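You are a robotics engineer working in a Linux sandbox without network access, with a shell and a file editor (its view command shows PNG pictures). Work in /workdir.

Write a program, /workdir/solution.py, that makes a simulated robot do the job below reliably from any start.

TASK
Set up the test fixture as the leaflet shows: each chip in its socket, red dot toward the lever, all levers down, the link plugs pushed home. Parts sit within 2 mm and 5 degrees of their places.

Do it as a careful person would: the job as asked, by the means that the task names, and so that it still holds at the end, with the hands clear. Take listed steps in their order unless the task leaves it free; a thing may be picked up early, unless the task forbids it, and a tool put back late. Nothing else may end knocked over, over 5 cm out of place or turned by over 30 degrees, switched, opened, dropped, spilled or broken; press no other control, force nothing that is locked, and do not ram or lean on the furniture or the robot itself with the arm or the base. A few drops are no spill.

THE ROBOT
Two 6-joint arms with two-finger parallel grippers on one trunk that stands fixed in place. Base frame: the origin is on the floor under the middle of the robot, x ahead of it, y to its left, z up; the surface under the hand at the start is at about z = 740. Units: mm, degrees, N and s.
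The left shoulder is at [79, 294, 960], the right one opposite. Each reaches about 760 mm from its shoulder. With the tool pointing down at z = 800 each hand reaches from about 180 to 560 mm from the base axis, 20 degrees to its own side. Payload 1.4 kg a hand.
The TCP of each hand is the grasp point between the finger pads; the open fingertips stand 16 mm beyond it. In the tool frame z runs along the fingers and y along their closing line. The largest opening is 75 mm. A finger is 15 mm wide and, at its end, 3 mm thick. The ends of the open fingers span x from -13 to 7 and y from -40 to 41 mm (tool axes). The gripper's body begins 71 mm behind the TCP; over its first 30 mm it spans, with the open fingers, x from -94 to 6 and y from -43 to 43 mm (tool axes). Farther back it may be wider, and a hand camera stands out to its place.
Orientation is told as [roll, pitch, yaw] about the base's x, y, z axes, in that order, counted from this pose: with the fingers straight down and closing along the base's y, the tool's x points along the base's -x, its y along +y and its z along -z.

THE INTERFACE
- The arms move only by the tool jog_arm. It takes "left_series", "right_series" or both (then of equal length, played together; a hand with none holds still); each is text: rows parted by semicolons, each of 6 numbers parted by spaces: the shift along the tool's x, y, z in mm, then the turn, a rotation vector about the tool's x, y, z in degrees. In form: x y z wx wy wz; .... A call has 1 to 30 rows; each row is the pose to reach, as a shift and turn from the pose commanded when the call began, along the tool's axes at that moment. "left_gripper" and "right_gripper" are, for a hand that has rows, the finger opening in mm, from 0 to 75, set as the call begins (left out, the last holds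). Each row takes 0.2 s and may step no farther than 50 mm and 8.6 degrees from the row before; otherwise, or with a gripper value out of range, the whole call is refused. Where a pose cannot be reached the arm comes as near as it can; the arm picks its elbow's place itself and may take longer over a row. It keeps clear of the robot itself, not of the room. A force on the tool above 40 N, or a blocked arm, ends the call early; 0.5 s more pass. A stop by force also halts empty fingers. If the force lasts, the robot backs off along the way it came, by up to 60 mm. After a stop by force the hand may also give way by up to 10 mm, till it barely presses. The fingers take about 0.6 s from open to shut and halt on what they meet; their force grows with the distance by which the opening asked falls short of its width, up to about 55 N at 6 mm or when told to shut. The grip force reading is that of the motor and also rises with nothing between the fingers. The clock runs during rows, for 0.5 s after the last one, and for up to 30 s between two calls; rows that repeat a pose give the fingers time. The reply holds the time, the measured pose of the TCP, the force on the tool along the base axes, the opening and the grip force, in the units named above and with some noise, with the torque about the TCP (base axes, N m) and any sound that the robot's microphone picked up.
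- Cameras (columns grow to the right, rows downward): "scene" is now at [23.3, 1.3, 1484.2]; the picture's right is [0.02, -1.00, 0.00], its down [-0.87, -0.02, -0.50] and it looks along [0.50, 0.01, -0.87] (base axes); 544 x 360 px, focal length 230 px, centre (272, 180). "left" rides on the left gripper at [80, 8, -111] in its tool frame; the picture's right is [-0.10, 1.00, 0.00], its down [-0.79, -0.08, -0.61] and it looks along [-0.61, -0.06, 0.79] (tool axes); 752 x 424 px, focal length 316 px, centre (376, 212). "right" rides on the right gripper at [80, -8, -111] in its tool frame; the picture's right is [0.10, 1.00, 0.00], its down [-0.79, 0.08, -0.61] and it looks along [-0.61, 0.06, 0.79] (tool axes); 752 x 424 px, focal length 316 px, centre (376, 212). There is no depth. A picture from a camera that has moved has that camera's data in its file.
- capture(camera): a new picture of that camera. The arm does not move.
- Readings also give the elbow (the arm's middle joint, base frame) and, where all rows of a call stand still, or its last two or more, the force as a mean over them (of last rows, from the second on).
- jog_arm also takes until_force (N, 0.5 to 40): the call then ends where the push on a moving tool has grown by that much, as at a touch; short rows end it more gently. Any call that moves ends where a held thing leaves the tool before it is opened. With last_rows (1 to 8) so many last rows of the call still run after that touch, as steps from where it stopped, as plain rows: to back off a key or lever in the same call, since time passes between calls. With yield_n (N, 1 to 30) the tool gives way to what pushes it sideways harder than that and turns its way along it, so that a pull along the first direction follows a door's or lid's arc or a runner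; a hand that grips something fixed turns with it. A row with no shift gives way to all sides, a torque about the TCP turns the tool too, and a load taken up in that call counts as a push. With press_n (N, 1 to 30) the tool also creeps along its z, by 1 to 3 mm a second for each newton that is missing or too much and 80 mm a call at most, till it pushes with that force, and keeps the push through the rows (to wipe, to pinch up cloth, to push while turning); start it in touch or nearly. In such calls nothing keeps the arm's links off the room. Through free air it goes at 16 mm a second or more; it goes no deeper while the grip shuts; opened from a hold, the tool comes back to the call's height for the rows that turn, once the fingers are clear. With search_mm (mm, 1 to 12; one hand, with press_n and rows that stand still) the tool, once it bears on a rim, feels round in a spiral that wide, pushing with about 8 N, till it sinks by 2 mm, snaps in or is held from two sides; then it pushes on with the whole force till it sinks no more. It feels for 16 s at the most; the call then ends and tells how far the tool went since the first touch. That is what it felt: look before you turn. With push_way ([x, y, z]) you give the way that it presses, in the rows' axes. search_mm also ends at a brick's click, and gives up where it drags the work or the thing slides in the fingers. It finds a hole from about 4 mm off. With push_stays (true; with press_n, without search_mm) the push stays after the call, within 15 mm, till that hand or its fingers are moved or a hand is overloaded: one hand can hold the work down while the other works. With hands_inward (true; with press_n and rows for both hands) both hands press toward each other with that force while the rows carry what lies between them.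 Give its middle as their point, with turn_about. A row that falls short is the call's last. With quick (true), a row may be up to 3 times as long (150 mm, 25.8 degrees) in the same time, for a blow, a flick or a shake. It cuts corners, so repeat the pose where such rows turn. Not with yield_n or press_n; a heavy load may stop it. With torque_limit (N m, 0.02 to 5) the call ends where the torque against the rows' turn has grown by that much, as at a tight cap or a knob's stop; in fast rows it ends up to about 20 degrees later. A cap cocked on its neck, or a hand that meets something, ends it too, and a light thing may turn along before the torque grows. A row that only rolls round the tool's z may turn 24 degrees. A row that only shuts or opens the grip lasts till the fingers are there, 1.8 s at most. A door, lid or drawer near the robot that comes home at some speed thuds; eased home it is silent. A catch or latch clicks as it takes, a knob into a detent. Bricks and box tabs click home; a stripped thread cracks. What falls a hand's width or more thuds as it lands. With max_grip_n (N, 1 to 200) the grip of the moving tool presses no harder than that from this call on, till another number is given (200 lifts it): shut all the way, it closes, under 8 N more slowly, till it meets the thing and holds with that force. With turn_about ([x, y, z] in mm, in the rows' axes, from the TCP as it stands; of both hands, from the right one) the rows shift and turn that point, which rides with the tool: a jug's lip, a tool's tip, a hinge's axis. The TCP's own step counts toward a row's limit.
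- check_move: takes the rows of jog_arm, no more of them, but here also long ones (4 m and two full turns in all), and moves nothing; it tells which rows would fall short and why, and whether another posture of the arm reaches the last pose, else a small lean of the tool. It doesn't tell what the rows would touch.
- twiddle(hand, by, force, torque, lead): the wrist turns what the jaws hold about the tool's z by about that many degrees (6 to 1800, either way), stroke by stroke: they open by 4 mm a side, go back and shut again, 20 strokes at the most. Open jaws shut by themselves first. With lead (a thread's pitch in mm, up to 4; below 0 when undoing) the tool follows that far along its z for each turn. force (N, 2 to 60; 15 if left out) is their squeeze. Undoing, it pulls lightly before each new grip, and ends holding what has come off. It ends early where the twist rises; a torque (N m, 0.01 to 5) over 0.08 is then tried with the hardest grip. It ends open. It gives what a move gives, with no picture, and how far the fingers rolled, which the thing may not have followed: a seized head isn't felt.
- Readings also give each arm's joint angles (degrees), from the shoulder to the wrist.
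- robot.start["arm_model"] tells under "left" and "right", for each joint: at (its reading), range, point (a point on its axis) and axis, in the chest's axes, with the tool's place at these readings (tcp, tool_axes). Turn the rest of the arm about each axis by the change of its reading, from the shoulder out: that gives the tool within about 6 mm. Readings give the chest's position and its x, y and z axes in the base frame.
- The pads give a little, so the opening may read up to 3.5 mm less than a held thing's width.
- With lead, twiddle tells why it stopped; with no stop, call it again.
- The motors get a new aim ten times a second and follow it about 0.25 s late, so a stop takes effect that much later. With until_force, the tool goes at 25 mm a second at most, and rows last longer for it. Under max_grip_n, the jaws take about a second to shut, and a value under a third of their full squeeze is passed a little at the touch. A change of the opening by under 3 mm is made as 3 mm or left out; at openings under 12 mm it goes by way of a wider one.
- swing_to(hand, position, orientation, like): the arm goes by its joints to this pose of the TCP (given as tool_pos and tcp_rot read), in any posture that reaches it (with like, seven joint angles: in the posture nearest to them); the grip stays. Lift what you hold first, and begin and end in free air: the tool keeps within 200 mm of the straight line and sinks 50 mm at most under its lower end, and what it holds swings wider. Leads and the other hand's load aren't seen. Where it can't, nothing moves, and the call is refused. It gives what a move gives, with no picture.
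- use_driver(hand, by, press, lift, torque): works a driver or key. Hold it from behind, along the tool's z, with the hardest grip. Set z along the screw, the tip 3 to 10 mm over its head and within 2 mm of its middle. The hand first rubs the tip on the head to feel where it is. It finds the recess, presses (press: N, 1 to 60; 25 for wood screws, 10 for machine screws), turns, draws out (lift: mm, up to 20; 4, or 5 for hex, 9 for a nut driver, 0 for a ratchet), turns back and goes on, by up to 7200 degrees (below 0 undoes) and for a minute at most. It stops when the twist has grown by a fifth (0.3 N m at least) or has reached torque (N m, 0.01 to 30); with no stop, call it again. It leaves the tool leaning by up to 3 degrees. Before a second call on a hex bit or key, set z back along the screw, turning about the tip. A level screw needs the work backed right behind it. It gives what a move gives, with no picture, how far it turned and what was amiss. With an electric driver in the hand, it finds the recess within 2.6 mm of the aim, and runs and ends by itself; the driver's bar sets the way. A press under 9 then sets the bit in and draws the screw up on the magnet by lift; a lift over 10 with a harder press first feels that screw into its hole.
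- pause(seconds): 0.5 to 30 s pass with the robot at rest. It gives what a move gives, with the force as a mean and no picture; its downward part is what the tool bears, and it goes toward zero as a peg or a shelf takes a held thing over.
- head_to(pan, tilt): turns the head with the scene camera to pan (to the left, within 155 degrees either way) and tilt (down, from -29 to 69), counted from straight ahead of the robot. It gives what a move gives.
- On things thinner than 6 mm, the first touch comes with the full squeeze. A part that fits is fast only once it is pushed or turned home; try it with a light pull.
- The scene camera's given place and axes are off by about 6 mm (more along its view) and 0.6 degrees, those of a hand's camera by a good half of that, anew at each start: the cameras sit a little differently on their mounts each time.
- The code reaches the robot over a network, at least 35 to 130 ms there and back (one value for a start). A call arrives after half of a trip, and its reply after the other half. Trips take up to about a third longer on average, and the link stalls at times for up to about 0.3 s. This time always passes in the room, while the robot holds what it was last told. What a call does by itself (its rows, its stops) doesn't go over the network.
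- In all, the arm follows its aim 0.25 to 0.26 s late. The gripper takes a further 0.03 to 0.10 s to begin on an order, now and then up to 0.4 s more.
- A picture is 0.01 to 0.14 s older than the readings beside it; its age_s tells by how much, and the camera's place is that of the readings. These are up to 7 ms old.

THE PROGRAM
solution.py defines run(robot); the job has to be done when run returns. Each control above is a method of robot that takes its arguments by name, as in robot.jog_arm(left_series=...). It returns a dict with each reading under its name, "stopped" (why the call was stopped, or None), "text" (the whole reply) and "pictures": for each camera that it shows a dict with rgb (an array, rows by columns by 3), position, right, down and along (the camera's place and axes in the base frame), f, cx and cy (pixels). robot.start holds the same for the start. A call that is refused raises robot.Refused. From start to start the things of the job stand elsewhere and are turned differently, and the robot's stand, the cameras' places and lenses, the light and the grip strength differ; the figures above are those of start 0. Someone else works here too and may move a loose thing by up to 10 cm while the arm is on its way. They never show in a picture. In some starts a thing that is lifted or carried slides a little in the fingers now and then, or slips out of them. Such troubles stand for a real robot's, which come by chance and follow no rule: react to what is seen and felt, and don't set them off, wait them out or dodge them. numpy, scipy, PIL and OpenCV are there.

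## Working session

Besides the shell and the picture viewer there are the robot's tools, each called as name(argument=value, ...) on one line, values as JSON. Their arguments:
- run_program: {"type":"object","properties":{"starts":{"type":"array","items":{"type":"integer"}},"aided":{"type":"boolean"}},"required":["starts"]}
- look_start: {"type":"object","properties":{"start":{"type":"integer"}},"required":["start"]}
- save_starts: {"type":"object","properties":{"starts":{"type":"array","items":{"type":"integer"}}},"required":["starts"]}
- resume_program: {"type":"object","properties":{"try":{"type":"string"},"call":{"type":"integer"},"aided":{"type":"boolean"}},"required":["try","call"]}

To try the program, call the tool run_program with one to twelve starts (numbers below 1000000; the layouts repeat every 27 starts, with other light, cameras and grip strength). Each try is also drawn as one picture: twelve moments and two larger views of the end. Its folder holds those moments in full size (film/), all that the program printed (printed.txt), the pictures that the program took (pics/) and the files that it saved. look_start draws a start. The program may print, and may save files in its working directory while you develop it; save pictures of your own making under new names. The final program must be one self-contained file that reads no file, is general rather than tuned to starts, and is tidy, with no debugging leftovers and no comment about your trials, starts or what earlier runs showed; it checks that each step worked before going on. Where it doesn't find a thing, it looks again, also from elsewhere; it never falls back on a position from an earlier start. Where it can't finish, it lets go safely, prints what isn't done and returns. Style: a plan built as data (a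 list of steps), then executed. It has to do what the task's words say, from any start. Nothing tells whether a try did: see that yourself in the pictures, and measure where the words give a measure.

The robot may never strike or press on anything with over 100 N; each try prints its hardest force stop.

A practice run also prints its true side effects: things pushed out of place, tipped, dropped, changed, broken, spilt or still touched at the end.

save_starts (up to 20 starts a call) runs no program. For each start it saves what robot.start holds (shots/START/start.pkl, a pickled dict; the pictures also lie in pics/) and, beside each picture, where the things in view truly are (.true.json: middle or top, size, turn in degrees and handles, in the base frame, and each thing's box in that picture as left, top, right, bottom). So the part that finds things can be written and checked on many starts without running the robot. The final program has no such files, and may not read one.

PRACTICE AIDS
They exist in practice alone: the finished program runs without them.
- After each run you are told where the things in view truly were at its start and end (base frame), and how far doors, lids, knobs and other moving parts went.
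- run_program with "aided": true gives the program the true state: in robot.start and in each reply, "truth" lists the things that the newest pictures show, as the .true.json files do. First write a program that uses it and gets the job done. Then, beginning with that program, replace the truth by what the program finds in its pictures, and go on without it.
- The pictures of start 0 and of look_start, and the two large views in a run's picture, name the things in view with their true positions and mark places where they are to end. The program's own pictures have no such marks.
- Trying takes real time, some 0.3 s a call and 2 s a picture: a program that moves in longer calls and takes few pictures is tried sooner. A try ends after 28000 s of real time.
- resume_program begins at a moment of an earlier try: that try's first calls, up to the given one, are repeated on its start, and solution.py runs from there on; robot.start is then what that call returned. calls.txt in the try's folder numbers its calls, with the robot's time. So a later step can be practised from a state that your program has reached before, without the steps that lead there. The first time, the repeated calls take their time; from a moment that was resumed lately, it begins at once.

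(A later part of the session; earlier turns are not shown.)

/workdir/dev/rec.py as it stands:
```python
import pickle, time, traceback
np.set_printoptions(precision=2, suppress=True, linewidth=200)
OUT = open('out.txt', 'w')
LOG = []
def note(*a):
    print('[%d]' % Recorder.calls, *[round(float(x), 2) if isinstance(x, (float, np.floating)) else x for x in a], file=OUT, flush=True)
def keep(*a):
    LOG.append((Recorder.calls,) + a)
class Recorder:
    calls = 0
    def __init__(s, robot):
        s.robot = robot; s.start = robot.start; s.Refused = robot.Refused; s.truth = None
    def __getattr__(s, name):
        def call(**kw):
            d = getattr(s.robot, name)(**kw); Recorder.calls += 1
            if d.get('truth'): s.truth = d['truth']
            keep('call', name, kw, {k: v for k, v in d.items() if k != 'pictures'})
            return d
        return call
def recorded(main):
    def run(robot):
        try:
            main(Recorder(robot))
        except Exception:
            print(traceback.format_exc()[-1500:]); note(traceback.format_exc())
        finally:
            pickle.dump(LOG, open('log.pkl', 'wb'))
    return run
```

```bash
cd /workdir && ls && cat build.py && wc -l src/* dev/*.py exp/*
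```

```text
build.py
dev
exp
pics
runs
shots
solution.py
src
start0
truth.py
v
import sys, glob, re
arg = sys.argv[1] if len(sys.argv) > 1 else None
src = ''.join(open(f).read() for f in sorted(glob.glob('/workdir/src/*.py')))
if arg == 'final':
    out = ''.join(l for l in src.splitlines(True) if not l.rstrip().endswith('#dev'))
else:
    out = src + '\n' + open('/workdir/dev/rec.py').read() + '\n' + (open(arg).read() if arg else '') + '\nrun = recorded(run)\n'
open('/workdir/solution.py', 'w').write(out)
open('/workdir/dev/lib.py', 'w').write(src + '\nnp.set_printoptions(precision=2, suppress=True, linewidth=200)\ndef note(*a): pass\ndef keep(*a): pass\n')
compile(out, 'solution.py', 'exec'); print('built', len(out.splitlines()), 'lines')
    72 src/10_geometry.py
    58 src/20_kinematics.py
   166 src/30_vision.py
   111 src/35_shapes.py
   178 src/40_arm.py
   227 src/50_bench.py
    30 dev/base.py
    21 dev/data.py
    66 dev/ef.py
    44 dev/hand.py
    35 dev/kin.py
    31 dev/layout.py
   816 dev/lib.py
    25 dev/m1.py
    15 dev/m2.py
    42 dev/m3.py
    30 dev/m4.py
    14 dev/m5.py
    53 dev/m6.py
    11 dev/m7.py
    17 dev/m8.py
    14 dev/m9.py
    14 dev/mont.py
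    28 dev/rec.py
    22 dev/t1.py
    28 dev/t2.py
    25 dev/viz.py
    28 exp/a0.py
    37 exp/e1.py
    52 exp/e2.py
    53 exp/e3.py
    59 exp/e4.py
     9 exp/e5.py
  2431 total
```

```bash
cd /workdir && cat src/10_geometry.py src/20_kinematics.py src/30_vision.py
```

```text
import cv2
import numpy as np
from scipy.optimize import least_squares
from scipy.spatial.transform import Rotation

# ---------------------------------------------------------------- geometry (mm, degrees)

inv = np.linalg.inv
norm = np.linalg.norm
DOWN = np.diag([-1., 1., -1., 1.])      # tool axes with the fingers straight down
TABLE = 740.


def pose(shift=(0, 0, 0), turn=(0, 0, 0)):
    """Rigid transform(s) from a shift and a rotation vector."""
    shift, turn = np.broadcast_arrays(np.asarray(shift, float), np.asarray(turn, float))
    M = np.zeros(shift.shape[:-1] + (4, 4))
    M[..., :3, :3] = Rotation.from_rotvec(np.radians(turn).reshape(-1, 3)).as_matrix().reshape(M.shape[:-2] + (3, 3))
    M[..., :3, 3], M[..., 3, 3] = shift, 1
    return M


def parts(M):
    """Shift and rotation vector of transform(s), as six numbers."""
    turn = Rotation.from_matrix(M[..., :3, :3].reshape(-1, 3, 3)).as_rotvec().reshape(M.shape[:-2] + (3,))
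    return np.concatenate([M[..., :3, 3], np.degrees(turn)], -1)


def spin(axis, degrees):
    """Rotation(s) about one coordinate axis."""
    a = np.radians(degrees)
    M = np.zeros(np.shape(a) + (4, 4))
    i, j = (axis + 1) % 3, (axis + 2) % 3
    M[..., axis, axis] = M[..., 3, 3] = 1
    M[..., i, i] = M[..., j, j] = np.cos(a)
    M[..., j, i] = np.sin(a)
    M[..., i, j] = -np.sin(a)
    return M


def shift(x=0., y=0., z=0.):
    M = np.eye(4)
    M[:3, 3] = x, y, z
    return M


def level(x, y, z, yaw):
    return shift(x, y, z) @ spin(2, yaw)


def heading(M):
    return np.degrees(np.arctan2(M[..., 1, 0], M[..., 0, 0]))


def wrap(degrees):
    return (degrees + 180) % 360 - 180


def carry(M, points):
    return np.asarray(points, float) @ np.swapaxes(M[..., :3, :3], -1, -2) + M[..., None, :3, 3]


def unit(v):
    return v / (norm(v, axis=-1, keepdims=True) + 1e-9)


def between(A, B, count):
    """Poses on the straight way from A (left out) to B."""
    d = parts(inv(A) @ B) * np.arange(1, count + 1)[:, None] / count
    return A @ pose(d[:, :3], d[:, 3:])


# ---------------------------------------------------------------- kinematics of one arm

SIDES = {'left': -1., 'right': 1.}
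UPPER, FORE, BEND = 264., np.hypot(60, 245), np.arctan2(60, 245)
LOWEST = np.array([-140, -80, 19, -83, 8, -113.])
HIGHEST = np.array([165, 112, 168, 83, 172, 113.])


def link_frames(s, q):
    """Frames of the six joints and of the TCP; s is the arm's entry in SIDES."""
    frames = [shift(60, -300 * s, 960) @ spin(2, s * q[..., 0])]
    for place, axis, angle in (((20, 0, 0), 1, q[..., 1]), ((0, 0, 264), 1, q[..., 2]), ((-60, 0, 245), 1, q[..., 3]),
                               ((0, 0, 74), 0, s * (q[..., 4] - 90)), ((0, 0, 0), 2, s * q[..., 5])):
        frames.append(frames[-1] @ shift(*place) @ spin(axis, angle))
    return frames + [frames[-1] @ shift(44, 0, 166.25)]


def forward(s, q):
    return link_frames(s, q)[-1]


def backward(s, G):
    """Joint angles for TCP pose(s); beyond reach the elbow angle falls below its limit."""
    R = G[..., :3, :3]
    wrist = G[..., :3, 3] - 44 * R[..., 0] - 166.25 * R[..., 2] - [60, -300 * s, 960]
    azimuth = np.arctan2(wrist[..., 1], wrist[..., 0])
    A = spin(2, -np.degrees(azimuth))[..., :3, :3] @ R
    pitch = np.arctan2(A[..., 0, 2], A[..., 2, 2]) % (2 * np.pi)
    across = A[..., 0, :] * np.cos(pitch)[..., None] - A[..., 2, :] * np.sin(pitch)[..., None]
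    out = np.hypot(wrist[..., 0], wrist[..., 1]) - 20 - 74 * np.sin(pitch)
    up = wrist[..., 2] - 74 * np.cos(pitch)
    bend = np.arccos(np.clip((out ** 2 + up ** 2 - UPPER ** 2 - FORE ** 2) / (2 * UPPER * FORE), -1, 1))
    lean = np.arctan2(out, up) - np.arctan2(FORE * np.sin(bend), UPPER + FORE * np.cos(bend))
    return np.degrees(np.stack([s * azimuth, lean, bend + BEND, pitch - lean - bend - BEND,
                                np.arccos(np.clip(s * A[..., 1, 2], -1, 1)),
                                s * np.arctan2(-across[..., 1], across[..., 0])], -1))


def gravity_torques(s, q):
    """Torque (N m) of the arm's own weight about each joint."""
    frames = link_frames(s, q)
    axes = [s * frames[0][..., :3, 2], frames[1][..., :3, 1], frames[2][..., :3, 1], frames[3][..., :3, 1],
            s * frames[4][..., :3, 0], s * frames[5][..., :3, 2]]
    links = ((0, (0, 0, 0)), (1.47, (0, 0, 132)), (.98, (-50, 0, 120)), (.47, (0, 0, 50)), (.4, (0, 0, 10)),
             (.7, (0, 0, 70)))
    torques, mass, moment = [], 0, 0
    for frame, axis, (kg, middle) in list(zip(frames, axes, links))[::-1]:
        mass, moment = mass + kg, moment + kg * (frame @ np.r_[middle, 1])[..., :3]
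        lever = moment - mass * frame[..., :3, 3]
        torques.append(9.81e-3 * (axis[..., 1] * lever[..., 0] - axis[..., 0] * lever[..., 1]))
    return np.stack(torques[::-1], -1)


def joint_room(q):
    """Degrees left to the nearest joint limit."""
    return np.minimum(q - LOWEST, HIGHEST - q).min(-1)


# ---------------------------------------------------------------- fitting outlines to pictures
# An outline is an array of rows: a point, the edge's direction (the inside lies to its left), and
# the change of colour from the outside to the inside.

class View:
    """A picture and its camera's pose; cover lists convex bodies that hide part of it."""

    def __init__(self, picture, camera, cover=()):
        self.rgb = picture['rgb'].astype(np.float32)
        self.soft = cv2.GaussianBlur(self.rgb, (0, 0), .6)
        self.f, self.centre = picture['f'], np.array([picture['cx'] - .5, picture['cy'] - .5])
        self.camera = camera
        self.open = np.zeros(self.rgb.shape[:2], np.uint8)
        self.open[4:-4, 4:-4] = 1
        for corners in cover:
            self.hide(corners)

    def hide(self, corners):
        hull = cv2.convexHull(np.clip(np.rint(self.pixels(corners)), -9999, 9999).astype(np.int32))
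        cv2.fillConvexPoly(self.open, hull, 0)
        cv2.polylines(self.open, [hull], True, 0, 5)

    def project(self, Q):
        return Q[..., :2] / np.maximum(Q[..., 2:], 1.) * self.f + self.centre

    def pixels(self, points):
        return self.project(carry(inv(self.camera), points))

    def on_level(self, pixels, z):
        """Where the rays of these pixels come down to height z."""
        pixels = np.asarray(pixels, float)
        rays = np.concatenate([(pixels - self.centre) / self.f, np.ones(pixels.shape[:-1] + (1,))], -1)
        rays = rays @ self.camera[:3, :3].T
        return self.camera[:3, 3] + rays * (z - self.camera[2, 3]) / np.minimum(rays[..., 2:], -1e-3)

    def sees(self, points):
        return nearest(self.open, self.pixels(points)) > 0

    def colour(self, points):
        """Median colour of those points that are in sight, or None."""
        seen = self.sees(points)
        return np.median(nearest(self.soft, self.pixels(points)[seen]), 0) if seen.any() else None

    def edges(self, X, outline):
        """Pixels and inward normals of an outline at the pose(s) X."""
        M = inv(self.camera) @ X
        at = self.project(carry(M, outline[:, :3]))
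        along = unit(self.project(carry(M, outline[:, :3] + .1 * outline[:, 3:6])) - at)
        return at, along[..., ::-1] * [1, -1]


def nearest(image, pixels):
    at = np.clip(np.rint(pixels), 0, [image.shape[1] - 1, image.shape[0] - 1]).astype(int)
    return image[at[..., 1], at[..., 0]]


def sample(image, pixels):
    grid = pixels.astype(np.float32).reshape(len(pixels), -1, 2)
    return cv2.remap(image, grid, None, cv2.INTER_LINEAR, borderMode=cv2.BORDER_REPLICATE).reshape(
        pixels.shape[:-1] + image.shape[2:])


def edge(a, b, change, step=3., trim=1.):
    a, b = np.array(a, float), np.array(b, float)
    length = norm(b - a)
    count = max(1, round((length - 2 * trim) / step))
    at = trim + (np.arange(count) + .5) * (length - 2 * trim) / count
    return np.c_[a + at[:, None] * unit(b - a), np.tile(np.r_[unit(b - a), unit(np.array(change, float))], (count, 1))]


def rectangle(x, y, z, half_x, half_y, change, step=3., trim=1., sides=(0, 1, 2, 3)):
    c = [(x + i * half_x, y + j * half_y, z) for i, j in ((-1, -1), (1, -1), (1, 1), (-1, 1), (-1, -1))]
    return np.vstack([edge(c[k], c[k + 1], change, step, trim) for k in sides])


def circle(x, y, z, radius, change, count=8):
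    a = np.arange(count) * 2 * np.pi / count
    return np.c_[x + radius * np.cos(a), y + radius * np.sin(a), np.full(count, z), -np.sin(a), np.cos(a), 0 * a,
                 np.tile(unit(np.array(change, float)), (count, 1))]


def box(low, high):
    return np.array([(x, y, z) for x in (low[0], high[0]) for y in (low[1], high[1]) for z in (low[2], high[2])], float)


def behind(eye, points, low, high):
    """Which points the box hides from the eye."""
    way = points - eye
    way = np.where(abs(way) < 1e-9, 1e-9, way)
    a, b = (np.array(low) - eye) / way, (np.array(high) - eye) / way
    enter, leave = np.minimum(a, b).max(1), np.maximum(a, b).min(1)
    return (enter < leave) & (enter < 1 - .6 / norm(way, axis=1)) & (leave > 0)


def in_sight(view, shape, X):
    """The part of a shape's outline that the view shows; a shape maps an eye's place to an outline."""
    outline = shape((inv(X) @ view.camera)[:3, 3])
    return outline[view.sees(carry(X, outline[:, :3]))]


def grid(*ranges):
    """All combinations of (reach, step) ranges about zero."""
    axes = [np.arange(-round(reach / step), round(reach / step) + 1) * step for reach, step in ranges]
    return np.stack(np.meshgrid(*axes, indexing='ij'), -1).reshape(-1, len(axes))


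def match(view, outline, poses, blur, limit=30.):
    """How well the picture's edges agree with an outline at each of many poses."""
    image = cv2.GaussianBlur(view.rgb, (0, 0), blur)
    slopes = np.dstack([cv2.Sobel(image, -1, 1, 0), cv2.Sobel(image, -1, 0, 1)]) * (blur / 3.2) * view.open[..., None]
    scores = []
    for some in np.array_split(poses, 1 + len(poses) * len(outline) // 200000):
        at, inward = view.edges(some, outline)
        slope = np.einsum('pnkc,nc->pnk', nearest(slopes, at).reshape(at.shape[:2] + (2, 3)), outline[:, 6:9])
        scores.append(np.clip((slope * inward).sum(-1), -limit, limit).mean(1))
    return np.concatenate(scores)


def trace(view, X, outline, reach):
    """For each row the strongest fitting edge within reach pixels: its place, normal and weight."""
    at, inward = view.edges(X, outline)
    steps = np.arange(-reach - 1, reach + 1.01, .5)
    strip = (at[:, None, None] + steps[:, None, None] * inward[:, None, None]
             + np.array([-1, 0, 1.])[:, None] * (inward[:, ::-1] * [1, -1])[:, None, None])
    profile = sample(view.soft, strip).mean(2)
    slope = np.einsum('nsc,nc->ns', profile[:, 2:] - profile[:, :-2], outline[:, 6:9])
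    middle, steps = slope[:, 1:-1], steps[2:-2]
    peaks = (middle >= slope[:, :-2]) & (middle > slope[:, 2:]) & (middle > 4)
    merit = np.where(peaks, middle * np.exp(-.5 * (steps / (.7 * reach)) ** 2), 0)
    best, rows = merit.argmax(1), np.arange(len(outline))
    a, b, c = slope[rows, best], slope[rows, best + 1], slope[rows, best + 2]
    found = merit[rows, best] > 0
    off = np.where(found, steps[best] + .25 * (a - c) / np.minimum(a - 2 * b + c, -1e-6), 0)
    return at + off[:, None] * inward, inward, np.where(found, np.minimum(b / 20, 1), 0)


class Fit:
    """A shape fitted to a view, beginning at start. It is expected at the pose guess, give or take
    doubt (three shifts, three turns) along the axes of the frame about. Gives the pose, the share
    and the number of outline rows that agree, and what the picture tells in that frame."""

    def __init__(self, view, shape, guess, doubt, about=None, start=None, reaches=(6, 4, 3, 2)):
        about = guess if about is None else about
        local, seen = inv(about) @ guess, inv(view.camera) @ about
        change = np.eye(4) if start is None else inv(about) @ start @ inv(local)
        prior = 1 / np.array(doubt, float) ** 2
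        self.pose, self.share, self.count, self.information = guess, 0., 0, np.zeros((6, 6))
        for reach in reaches:
            outline = in_sight(view, shape, about @ change @ local)
            if len(outline) < 8:
                return
            target, inward, weight = trace(view, about @ change @ local, outline, reach)
            for _ in range(4):
                P = carry(change @ local, outline[:, :3])
                Q = carry(seen, P)
                miss = ((view.project(Q) - target) * inward).sum(1)
                pull = np.c_[inward, -(inward * Q[:, :2]).sum(1) / Q[:, 2]] * view.f / Q[:, 2:] @ seen[:3, :3]
                J = np.c_[pull, np.radians(np.cross(P, pull))]
                W = weight / (1 + (miss / (.4 * reach)) ** 2) ** 2 / .7 ** 2
                information = J.T @ (J * W[:, None])
                step = -np.linalg.solve(information + np.diag(prior), J.T @ (W * miss) + prior * parts(change))
                change = pose(step[:3], step[3:]) @ change
        agree = (weight > 0) & (abs(miss) < 1)
        self.pose, self.share, self.count, self.information = about @ change @ local, agree.mean(), agree.sum(), information
```

```bash
cd /workdir && cat src/35_shapes.py src/40_arm.py
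```

```text
# ---------------------------------------------------------------- shapes
# Fixture frame: the middle of the board's top, x from the levers to the jacks, y along the row.

BOARD = 773.6
STATIONS = 125. - 50 * np.arange(6)
SOCKET_X, SOCKET_TOP, JACK_X = -25., 10.95, 55.45
PADS = {0: (1, 0, .2), 2: (1, .6, .3), 3: (.3, .1, 1), 5: (1, .6, 1)}
BRIGHTER, DARKER = (1, 1, 1), (-1, -1, -1)


def fixture_outline():
    rows = [rectangle(0, 0, 0, 81, 155.8, (-1, -.5, -1), 6, 14, (0, 2, 3)), rectangle(0, 0, 0, 81, 155.8, (-.5, 0, -1), 6, 14, (1,))]
    for k, y in enumerate(STATIONS):
        if k in PADS:
            rows.append(rectangle(JACK_X, y, 0, 11.6, 20.4, PADS[k], 3, 2))
        rows += [circle(JACK_X, y + side * 9.5, 0, 2.1, DARKER) for side in (-1, 1)]
        rows.append(rectangle(-70.65, y + 4.5, 0, 5.4, 7, (1, .4, 1), 3, 1.5))
        rows.append(rectangle(-27.8, y, SOCKET_TOP, 32.9, 11.5, BRIGHTER, 4, 2))
        rows += [rectangle(-24.5, y + side * 7.63, SOCKET_TOP, 24.5, 1.6, DARKER, 5, 1, (0, 2)) for side in (-1, 1)]
    return np.vstack(rows)


FIXTURE_OUTLINE = fixture_outline()


def fixture_shape(eye, extras=()):
    """extras: boxes (low, high) of what else stands on the board."""
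    points = FIXTURE_OUTLINE[:, :3]
    hidden = np.zeros(len(points), bool)
    for y in STATIONS:
        hidden |= behind(eye, points, (-61, y - 12.5, 0), (6.5, y + 12.5, 11.5)) & (points[:, 2] < 5)
    for low, high in extras:
        hidden |= behind(eye, points, low, high)
    return FIXTURE_OUTLINE[~hidden]


# Tool frame; y counts from the finger's pad.
FINGER_EDGE = np.array([(-43.47, 1.9, -26.79), (-28.33, .89, -9.8), (-17.98, .18, 1.57), (-5.29, .12, 15.36), (5.01, .18, 15.59),
                        (5.98, 2.54, 15.39), (5.85, 7.48, -11.72), (6.01, 14.59, -29.02), (5.96, 21.96, -46.45)])
FINGER_SLICES = ((15.6, -5.3, 2.6), (-11.7, -30, 7.5), (-38, -60, 18), (-47, -95, 23), (-63, -95, 23))     # z, rear x, thickness
BODY = box((-94, -44, -125), (7, 44, -62))
CAMERA = box((-12.5, -12.5, -25), (12.5, 12.5, 0))


def finger_outline(opening):
    rows = []
    for side in (1, -1):
        corners = (FINGER_EDGE + [0, opening / 2, 0]) * [1, side, 1]
        corners = corners[::-side]
        rows += [edge(a, b, DARKER, 2.5, .15 * norm(b - a)) for a, b in zip(corners, corners[1:])]
    return np.vstack(rows)


def gripper_parts(opening):
    """Convex parts of the fingers and the gripper's body."""
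    return [np.array([(x, side * (opening / 2 + y), z) for z, rear, thick in pair for x in (rear, 6) for y in (0, thick)])
            for pair in zip(FINGER_SLICES, FINGER_SLICES[1:]) for side in (1, -1)] + [BODY]


# Chip frame: the middle of its top, the red dot toward -x.
CHIP_LENGTH, CHIP_WIDTH, CHIP_HEIGHT, DOT_X = 50.9, 15.3, 8., -18.65
CHIP_LOOKS = {'white': ((1, .5, .5), (0, -.3, -1), (0, -1, -1)),      # colour change at the rim, the lid and the dot
              'purple': ((1, -.3, .3), (.5, 1, -.2), (1, 0, -.7)),
              'grey': ((1, .1, .1), (1, 1, 1), (1, -.5, -.5))}


def chip_shape(colour):
    rim, lid, dot = CHIP_LOOKS[colour]
    a, b = CHIP_LENGTH / 2, CHIP_WIDTH / 2
    top = np.vstack([rectangle(0, 0, 0, a, b, rim, 2.5, 1, (0, 2)), rectangle(0, 0, .2, 6.05, 5.65, lid, 2),
                     circle(DOT_X, 0, 0, 2.9, dot, 12)])

    def shape(eye):
        far, near = -2.3 * (eye[0] > a), -2.3 * (eye[0] < -a)
        return np.vstack([top, edge((a, -b, far), (a, b, far), rim, 1.5), edge((-a, b, near), (-a, 2, near), rim, 1.5),
                          edge((-a, -2, near), (-a, -b, near), rim, 1.5)])
    return shape


# Plug frame: the middle of the face with the pins, which point along -z and stand apart in y.
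PLUG_THICK, PLUG_WIDE, PLUG_TALL, PIN_LENGTH, PIN_Y, ROUNDING = 13., 30., 26., 16., 9.5, 2.5
PLUG_LOOKS = {'red': (1, -.6, -.6), 'yellow': (1, .4, -1), 'blue': (-1, -.6, 1), 'white': (1, .6, .3)}


def plug_shape(colour):
    middle = np.array([0, 0, PLUG_TALL / 2])
    core = np.array([PLUG_THICK, PLUG_WIDE, PLUG_TALL]) / 2 - ROUNDING

    def rim(a, b, radius, side, eye, change, step):
        """The edge in sight of a rod from a to b, on one side of it."""
        outward = side * unit(np.cross(b - a, eye - (a + b) / 2))
        return outward, edge(*(np.array([a, b])[::side] + radius * outward), change, step, .3)

    def shape(eye):
        body, pins = [], []
        for axis in range(3):
            along = np.eye(3)[axis] * core
            for corner in box(-core, core)[box(-core, core)[:, axis] > 0] - along:
                for side in (1, -1):
                    outward, rows = rim(middle + corner - along, middle + corner + along, ROUNDING, side, eye, PLUG_LOOKS[colour], 2)
                    if (outward * corner > -1e-6).all():
                        body.append(rows)
        for y in (-PIN_Y, PIN_Y):
            pins += [rim(np.array([0, y, -1.]), np.array([0, y, -13.]), 1.8, side, eye, (1, .5, .3), 2)[1] for side in (1, -1)]
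        body, pins = np.vstack(body), np.vstack(pins)
        for y in (-PIN_Y, PIN_Y):
            body = body[~behind(eye, body[:, :3], (-2.5, y - 2.5, -PIN_LENGTH), (2.5, y + 2.5, 0))]
        return np.vstack([body, pins[~behind(eye, pins[:, :3], middle - core - ROUNDING, middle + core + ROUNDING)]])
    return shape


# ---------------------------------------------------------------- one arm with its camera

FRICTION_BAND = np.array([.2, .65, .2, .2, .2, 0])      # how far each joint trails its command
ERROR_DOUBT = np.r_[12, 12, 12, 2.5, 2.5, 2.5, [3.5] * 6, .2, .3, .8, 1.]
JOINT_SETS = np.array([[m >> k & 1 for k in range(5)] + [1] for m in range(32)], bool)


class Trouble(Exception):
    """A step did not work out."""


def camera_of(picture):
    u, _, vt = np.linalg.svd(np.c_[picture['right'], picture['down'], picture['along']])
    camera = shift(*picture['position'])
    camera[:3, :3] = u @ vt
    return camera


class Arm:
    """Moves a soft arm whose readings are off: a model of that error is learnt from the fixture."""

    def __init__(self, robot, side):
        self.robot, self.side, self.s = robot, side, SIDES[side]
        self.read(robot.start)
        self.mount = inv(self.reading) @ camera_of(robot.start['pictures'][side])
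        self.sent, self.aim, self.way = self.q.copy(), self.q.copy(), np.zeros(6)
        self.error, self.hub, self.sightings = np.zeros(len(ERROR_DOUBT)), shift(500, 0, BOARD), []
        self.touch_up = np.eye(4)       # what the latest picture adds to the model
        self.lost_track = False

    def read(self, reply):
        self.reading = shift(*reply[self.side + '_tool_pos'])
        self.reading[:3, :3] = Rotation.from_euler('xyz', reply[self.side + '_tcp_rot'], degrees=True).as_matrix()
        self.reading = self.reading @ DOWN
        q = np.delete(reply[self.side + '_joint angles'], 2)
        places = forward(self.s, q + np.r_[np.zeros((1, 6)), .01 * np.eye(6)])[:, :3, 3]
        J = (places[1:] - places[0]).T / .01
        self.q = q + np.linalg.solve(J.T @ J + np.eye(6), J.T @ (self.reading[:3, 3] - places[0]))
        self.opening = reply[self.side + '_grip_width']
        self.force = np.array(reply[self.side + '_ft_force'])

    # ---- where the hand truly is

    def base(self, error):
        return self.hub @ pose(error[:3], error[3:6]) @ inv(self.hub)

    def bend(self, q, error):
        return error[6:12] + np.r_[0, error[12:], 0] * gravity_torques(self.s, q)

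    def model(self, q, error):
        return self.base(error) @ forward(self.s, q + self.bend(q, error))

    def pose_at(self, q):
        return self.touch_up @ self.model(q, self.error)

    @property
    def pose(self):
        return self.pose_at(self.q)

    def joints_for(self, G):
        true = q = backward(self.s, inv(self.touch_up @ self.base(self.error)) @ G)
        for _ in range(3):
            q = true - self.bend(q, self.error)
        return np.where(true[..., 2:3] > np.degrees(BEND) + 3, q, LOWEST - 9)

    def reaches(self, G, room=0.):
        return joint_room(self.joints_for(G)) >= room

    def learn(self, G, information):
        """Take in that the TCP is truly at G, as far as the information (tool axes) goes."""
        doubt = inv(information + 1e-6 * np.eye(6)) + np.diag([.8, .8, .8, .15, .15, .15]) ** 2
        near = [k for k, seen in enumerate(self.sightings) if abs(seen[0] - self.q).max() < 3]
        if len(near) > 1:
            del self.sightings[near[0]]
        self.sightings.append((self.q.copy(), inv(G), np.linalg.cholesky(inv(doubt)).T))
        q, there, weight = map(np.array, zip(*self.sightings))

        def misses(scaled):
            miss = np.einsum('nij,nj->ni', weight, parts(there @ self.model(q, scaled * ERROR_DOUBT)))
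            return np.r_[(miss / (1 + (miss ** 2).sum(1, keepdims=True) / 40) ** .25).ravel(), scaled]

        self.error = least_squares(misses, self.error / ERROR_DOUBT, method='lm', xtol=1e-4).x * ERROR_DOUBT
        self.touch_up = G @ inv(self.model(self.q, self.error))

    # ---- pictures

    def view(self, covered=True):
        picture = self.robot.capture(camera=self.side)['pictures'][self.side]
        keep('view', self.side, picture, self.pose, self.mount, self.opening, self.q)  #dev
        cover = [carry(self.pose, part) for part in gripper_parts(self.opening)] if covered else ()
        return View(picture, self.pose @ self.mount, cover)

    def find_mount(self):
        """Measure where the camera sits from the outline of the open fingers."""
        view, outline, G = self.view(False), finger_outline(self.opening), self.pose
        poses = G @ pose(grid(*[(10, 1.25)] * 3))
        fit = Fit(view, lambda eye: outline, G, (3, 3, 3, .3, .3, .3), view.camera,
                  poses[match(view, outline, poses, 2.5).argmax()], (5, 4, 3, 2))
        note('mount', self.side, fit.share, parts(inv(fit.pose) @ G))  #dev
        if fit.share > .55:
            self.mount = inv(fit.pose) @ view.camera
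        return fit.share > .55

    # ---- motion

    def swing(self, q):
        """Go through free air to a posture; this also fixes the pose that later rows count from."""
        G = forward(self.s, q)
        self.read(self.robot.swing_to(hand=self.side, position=G[:3, 3].tolist(), like=np.insert(q, 2, 0).tolist(),
                                      orientation=Rotation.from_matrix((G @ DOWN)[:3, :3]).as_euler('xyz', degrees=True).tolist()))
        self.sent, self.aim, self.touch_up, self.lost_track = q.copy(), q.copy(), np.eye(4), False

    def send(self, aims, grip=None, squeeze=None):
        """Play joint aims. The last rows rock the wrist roll: the robot's own solver skips steps
        that are too small, and this keeps it working till it has converged."""
        aims = np.clip(np.array(aims + aims[-1:] * 2), LOWEST - 1, HIGHEST + 1)
        rows = aims.copy()
        rocked = min(4, len(rows))
        rows[-rocked:, 5] += .35 + .7 * (-1.) ** np.arange(rocked, 0, -1)
        steps, last = [], self.sent
        for row in rows:
            d = parts(inv(forward(self.s, last)) @ forward(self.s, row))
            count = 1 + int(max(norm(d[:3]) / 42, norm(d[3:]) / 7.5))
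            steps += [last + (row - last) * (k + 1) / count for k in range(count)]
            last = row
        extra = {} if grip is None else {self.side + '_gripper': float(grip)}
        if squeeze is not None:
            extra['max_grip_n'] = squeeze
        for some in np.array_split(np.array(steps), -(-len(steps) // 30)):
            series = parts(inv(forward(self.s, self.sent)) @ forward(self.s, some))
            reply = self.robot.jog_arm(**{self.side + '_series': '; '.join(' '.join(f'{v:.4f}' for v in row) for row in series)}, **extra)
            self.read(reply)
            self.sent, self.aim, extra = some[-1], aims[-1], {}
            if reply['stopped']:
                self.sent, self.aim, self.lost_track = self.q.copy(), self.q.copy(), True
                raise Trouble(f'the {self.side} arm was stopped: {reply["stopped"]}')

    def follow(self, postures, **grip):
        """Pass through postures, leading each joint by its friction band."""
        aims, last = [], self.q
        for q in postures:
            self.way = np.where(abs(q - last) > .04, np.sign(q - last), self.way)
            aims.append(q + self.way * FRICTION_BAND)
            last = q
        self.send(aims, **grip)

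    def glide(self, G, speed=12., **grip):
        """Straight to G at so many mm a row."""
        d = parts(inv(self.pose) @ G)
        postures = self.joints_for(between(self.pose, G, 1 + int(max(norm(d[:3]) / speed, norm(d[3:]) / 4))))
        if joint_room(postures[-1]) < -1.5 or joint_room(postures).min() < -4:
            raise Trouble(f'the {self.side} arm cannot reach that far')
        self.follow(postures, **grip)

    def settle(self, G, within=.6, tries=7, weights=(1, 1, 1)):
        """Close in on G. Joints move in little jerks, so each try uses as few of them as it can."""
        weights = np.r_[weights, .5, .5, .7]
        for attempt in range(tries + 1):
            here = self.pose
            miss = np.r_[G[:3, 3] - here[:3, 3], parts(G @ inv(here))[3:]] * weights
            if attempt == tries or norm(miss[:3]) < within and norm(miss[3:]) < within:
                note('  settled', attempt, miss / weights)  #dev
                return norm(miss[:3]) < within
            moved = self.pose_at(self.q + .01 * np.eye(6))
            J = (np.c_[moved[:, :3, 3] - here[:3, 3], parts(moved @ inv(here))[:, 3:]] * weights).T / .01
            steps = np.array([np.linalg.lstsq(J * used, miss, rcond=None)[0] for used in JOINT_SETS])
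            cost = ((steps @ J.T - miss) ** 2 + JOINT_SETS * np.array([.3, .4, .8, .5, .15, 0]) ** 2 + .5 * steps ** 2).sum(1)
            step = steps[cost.argmin()]
            moving = abs(step) > .03
            aim = np.where(np.sign(step) == self.way, self.aim + step, self.q + step + .8 * np.sign(step) * FRICTION_BAND)
            aim[5] = self.aim[5] + .7 * step[5]
            self.way = np.where(moving, np.sign(step), self.way)
            self.send([np.where(moving, aim, self.aim)] * 2)

    def grip(self, opening, squeeze=200, rows=4):
        self.send([self.aim] * rows, opening, squeeze)
```

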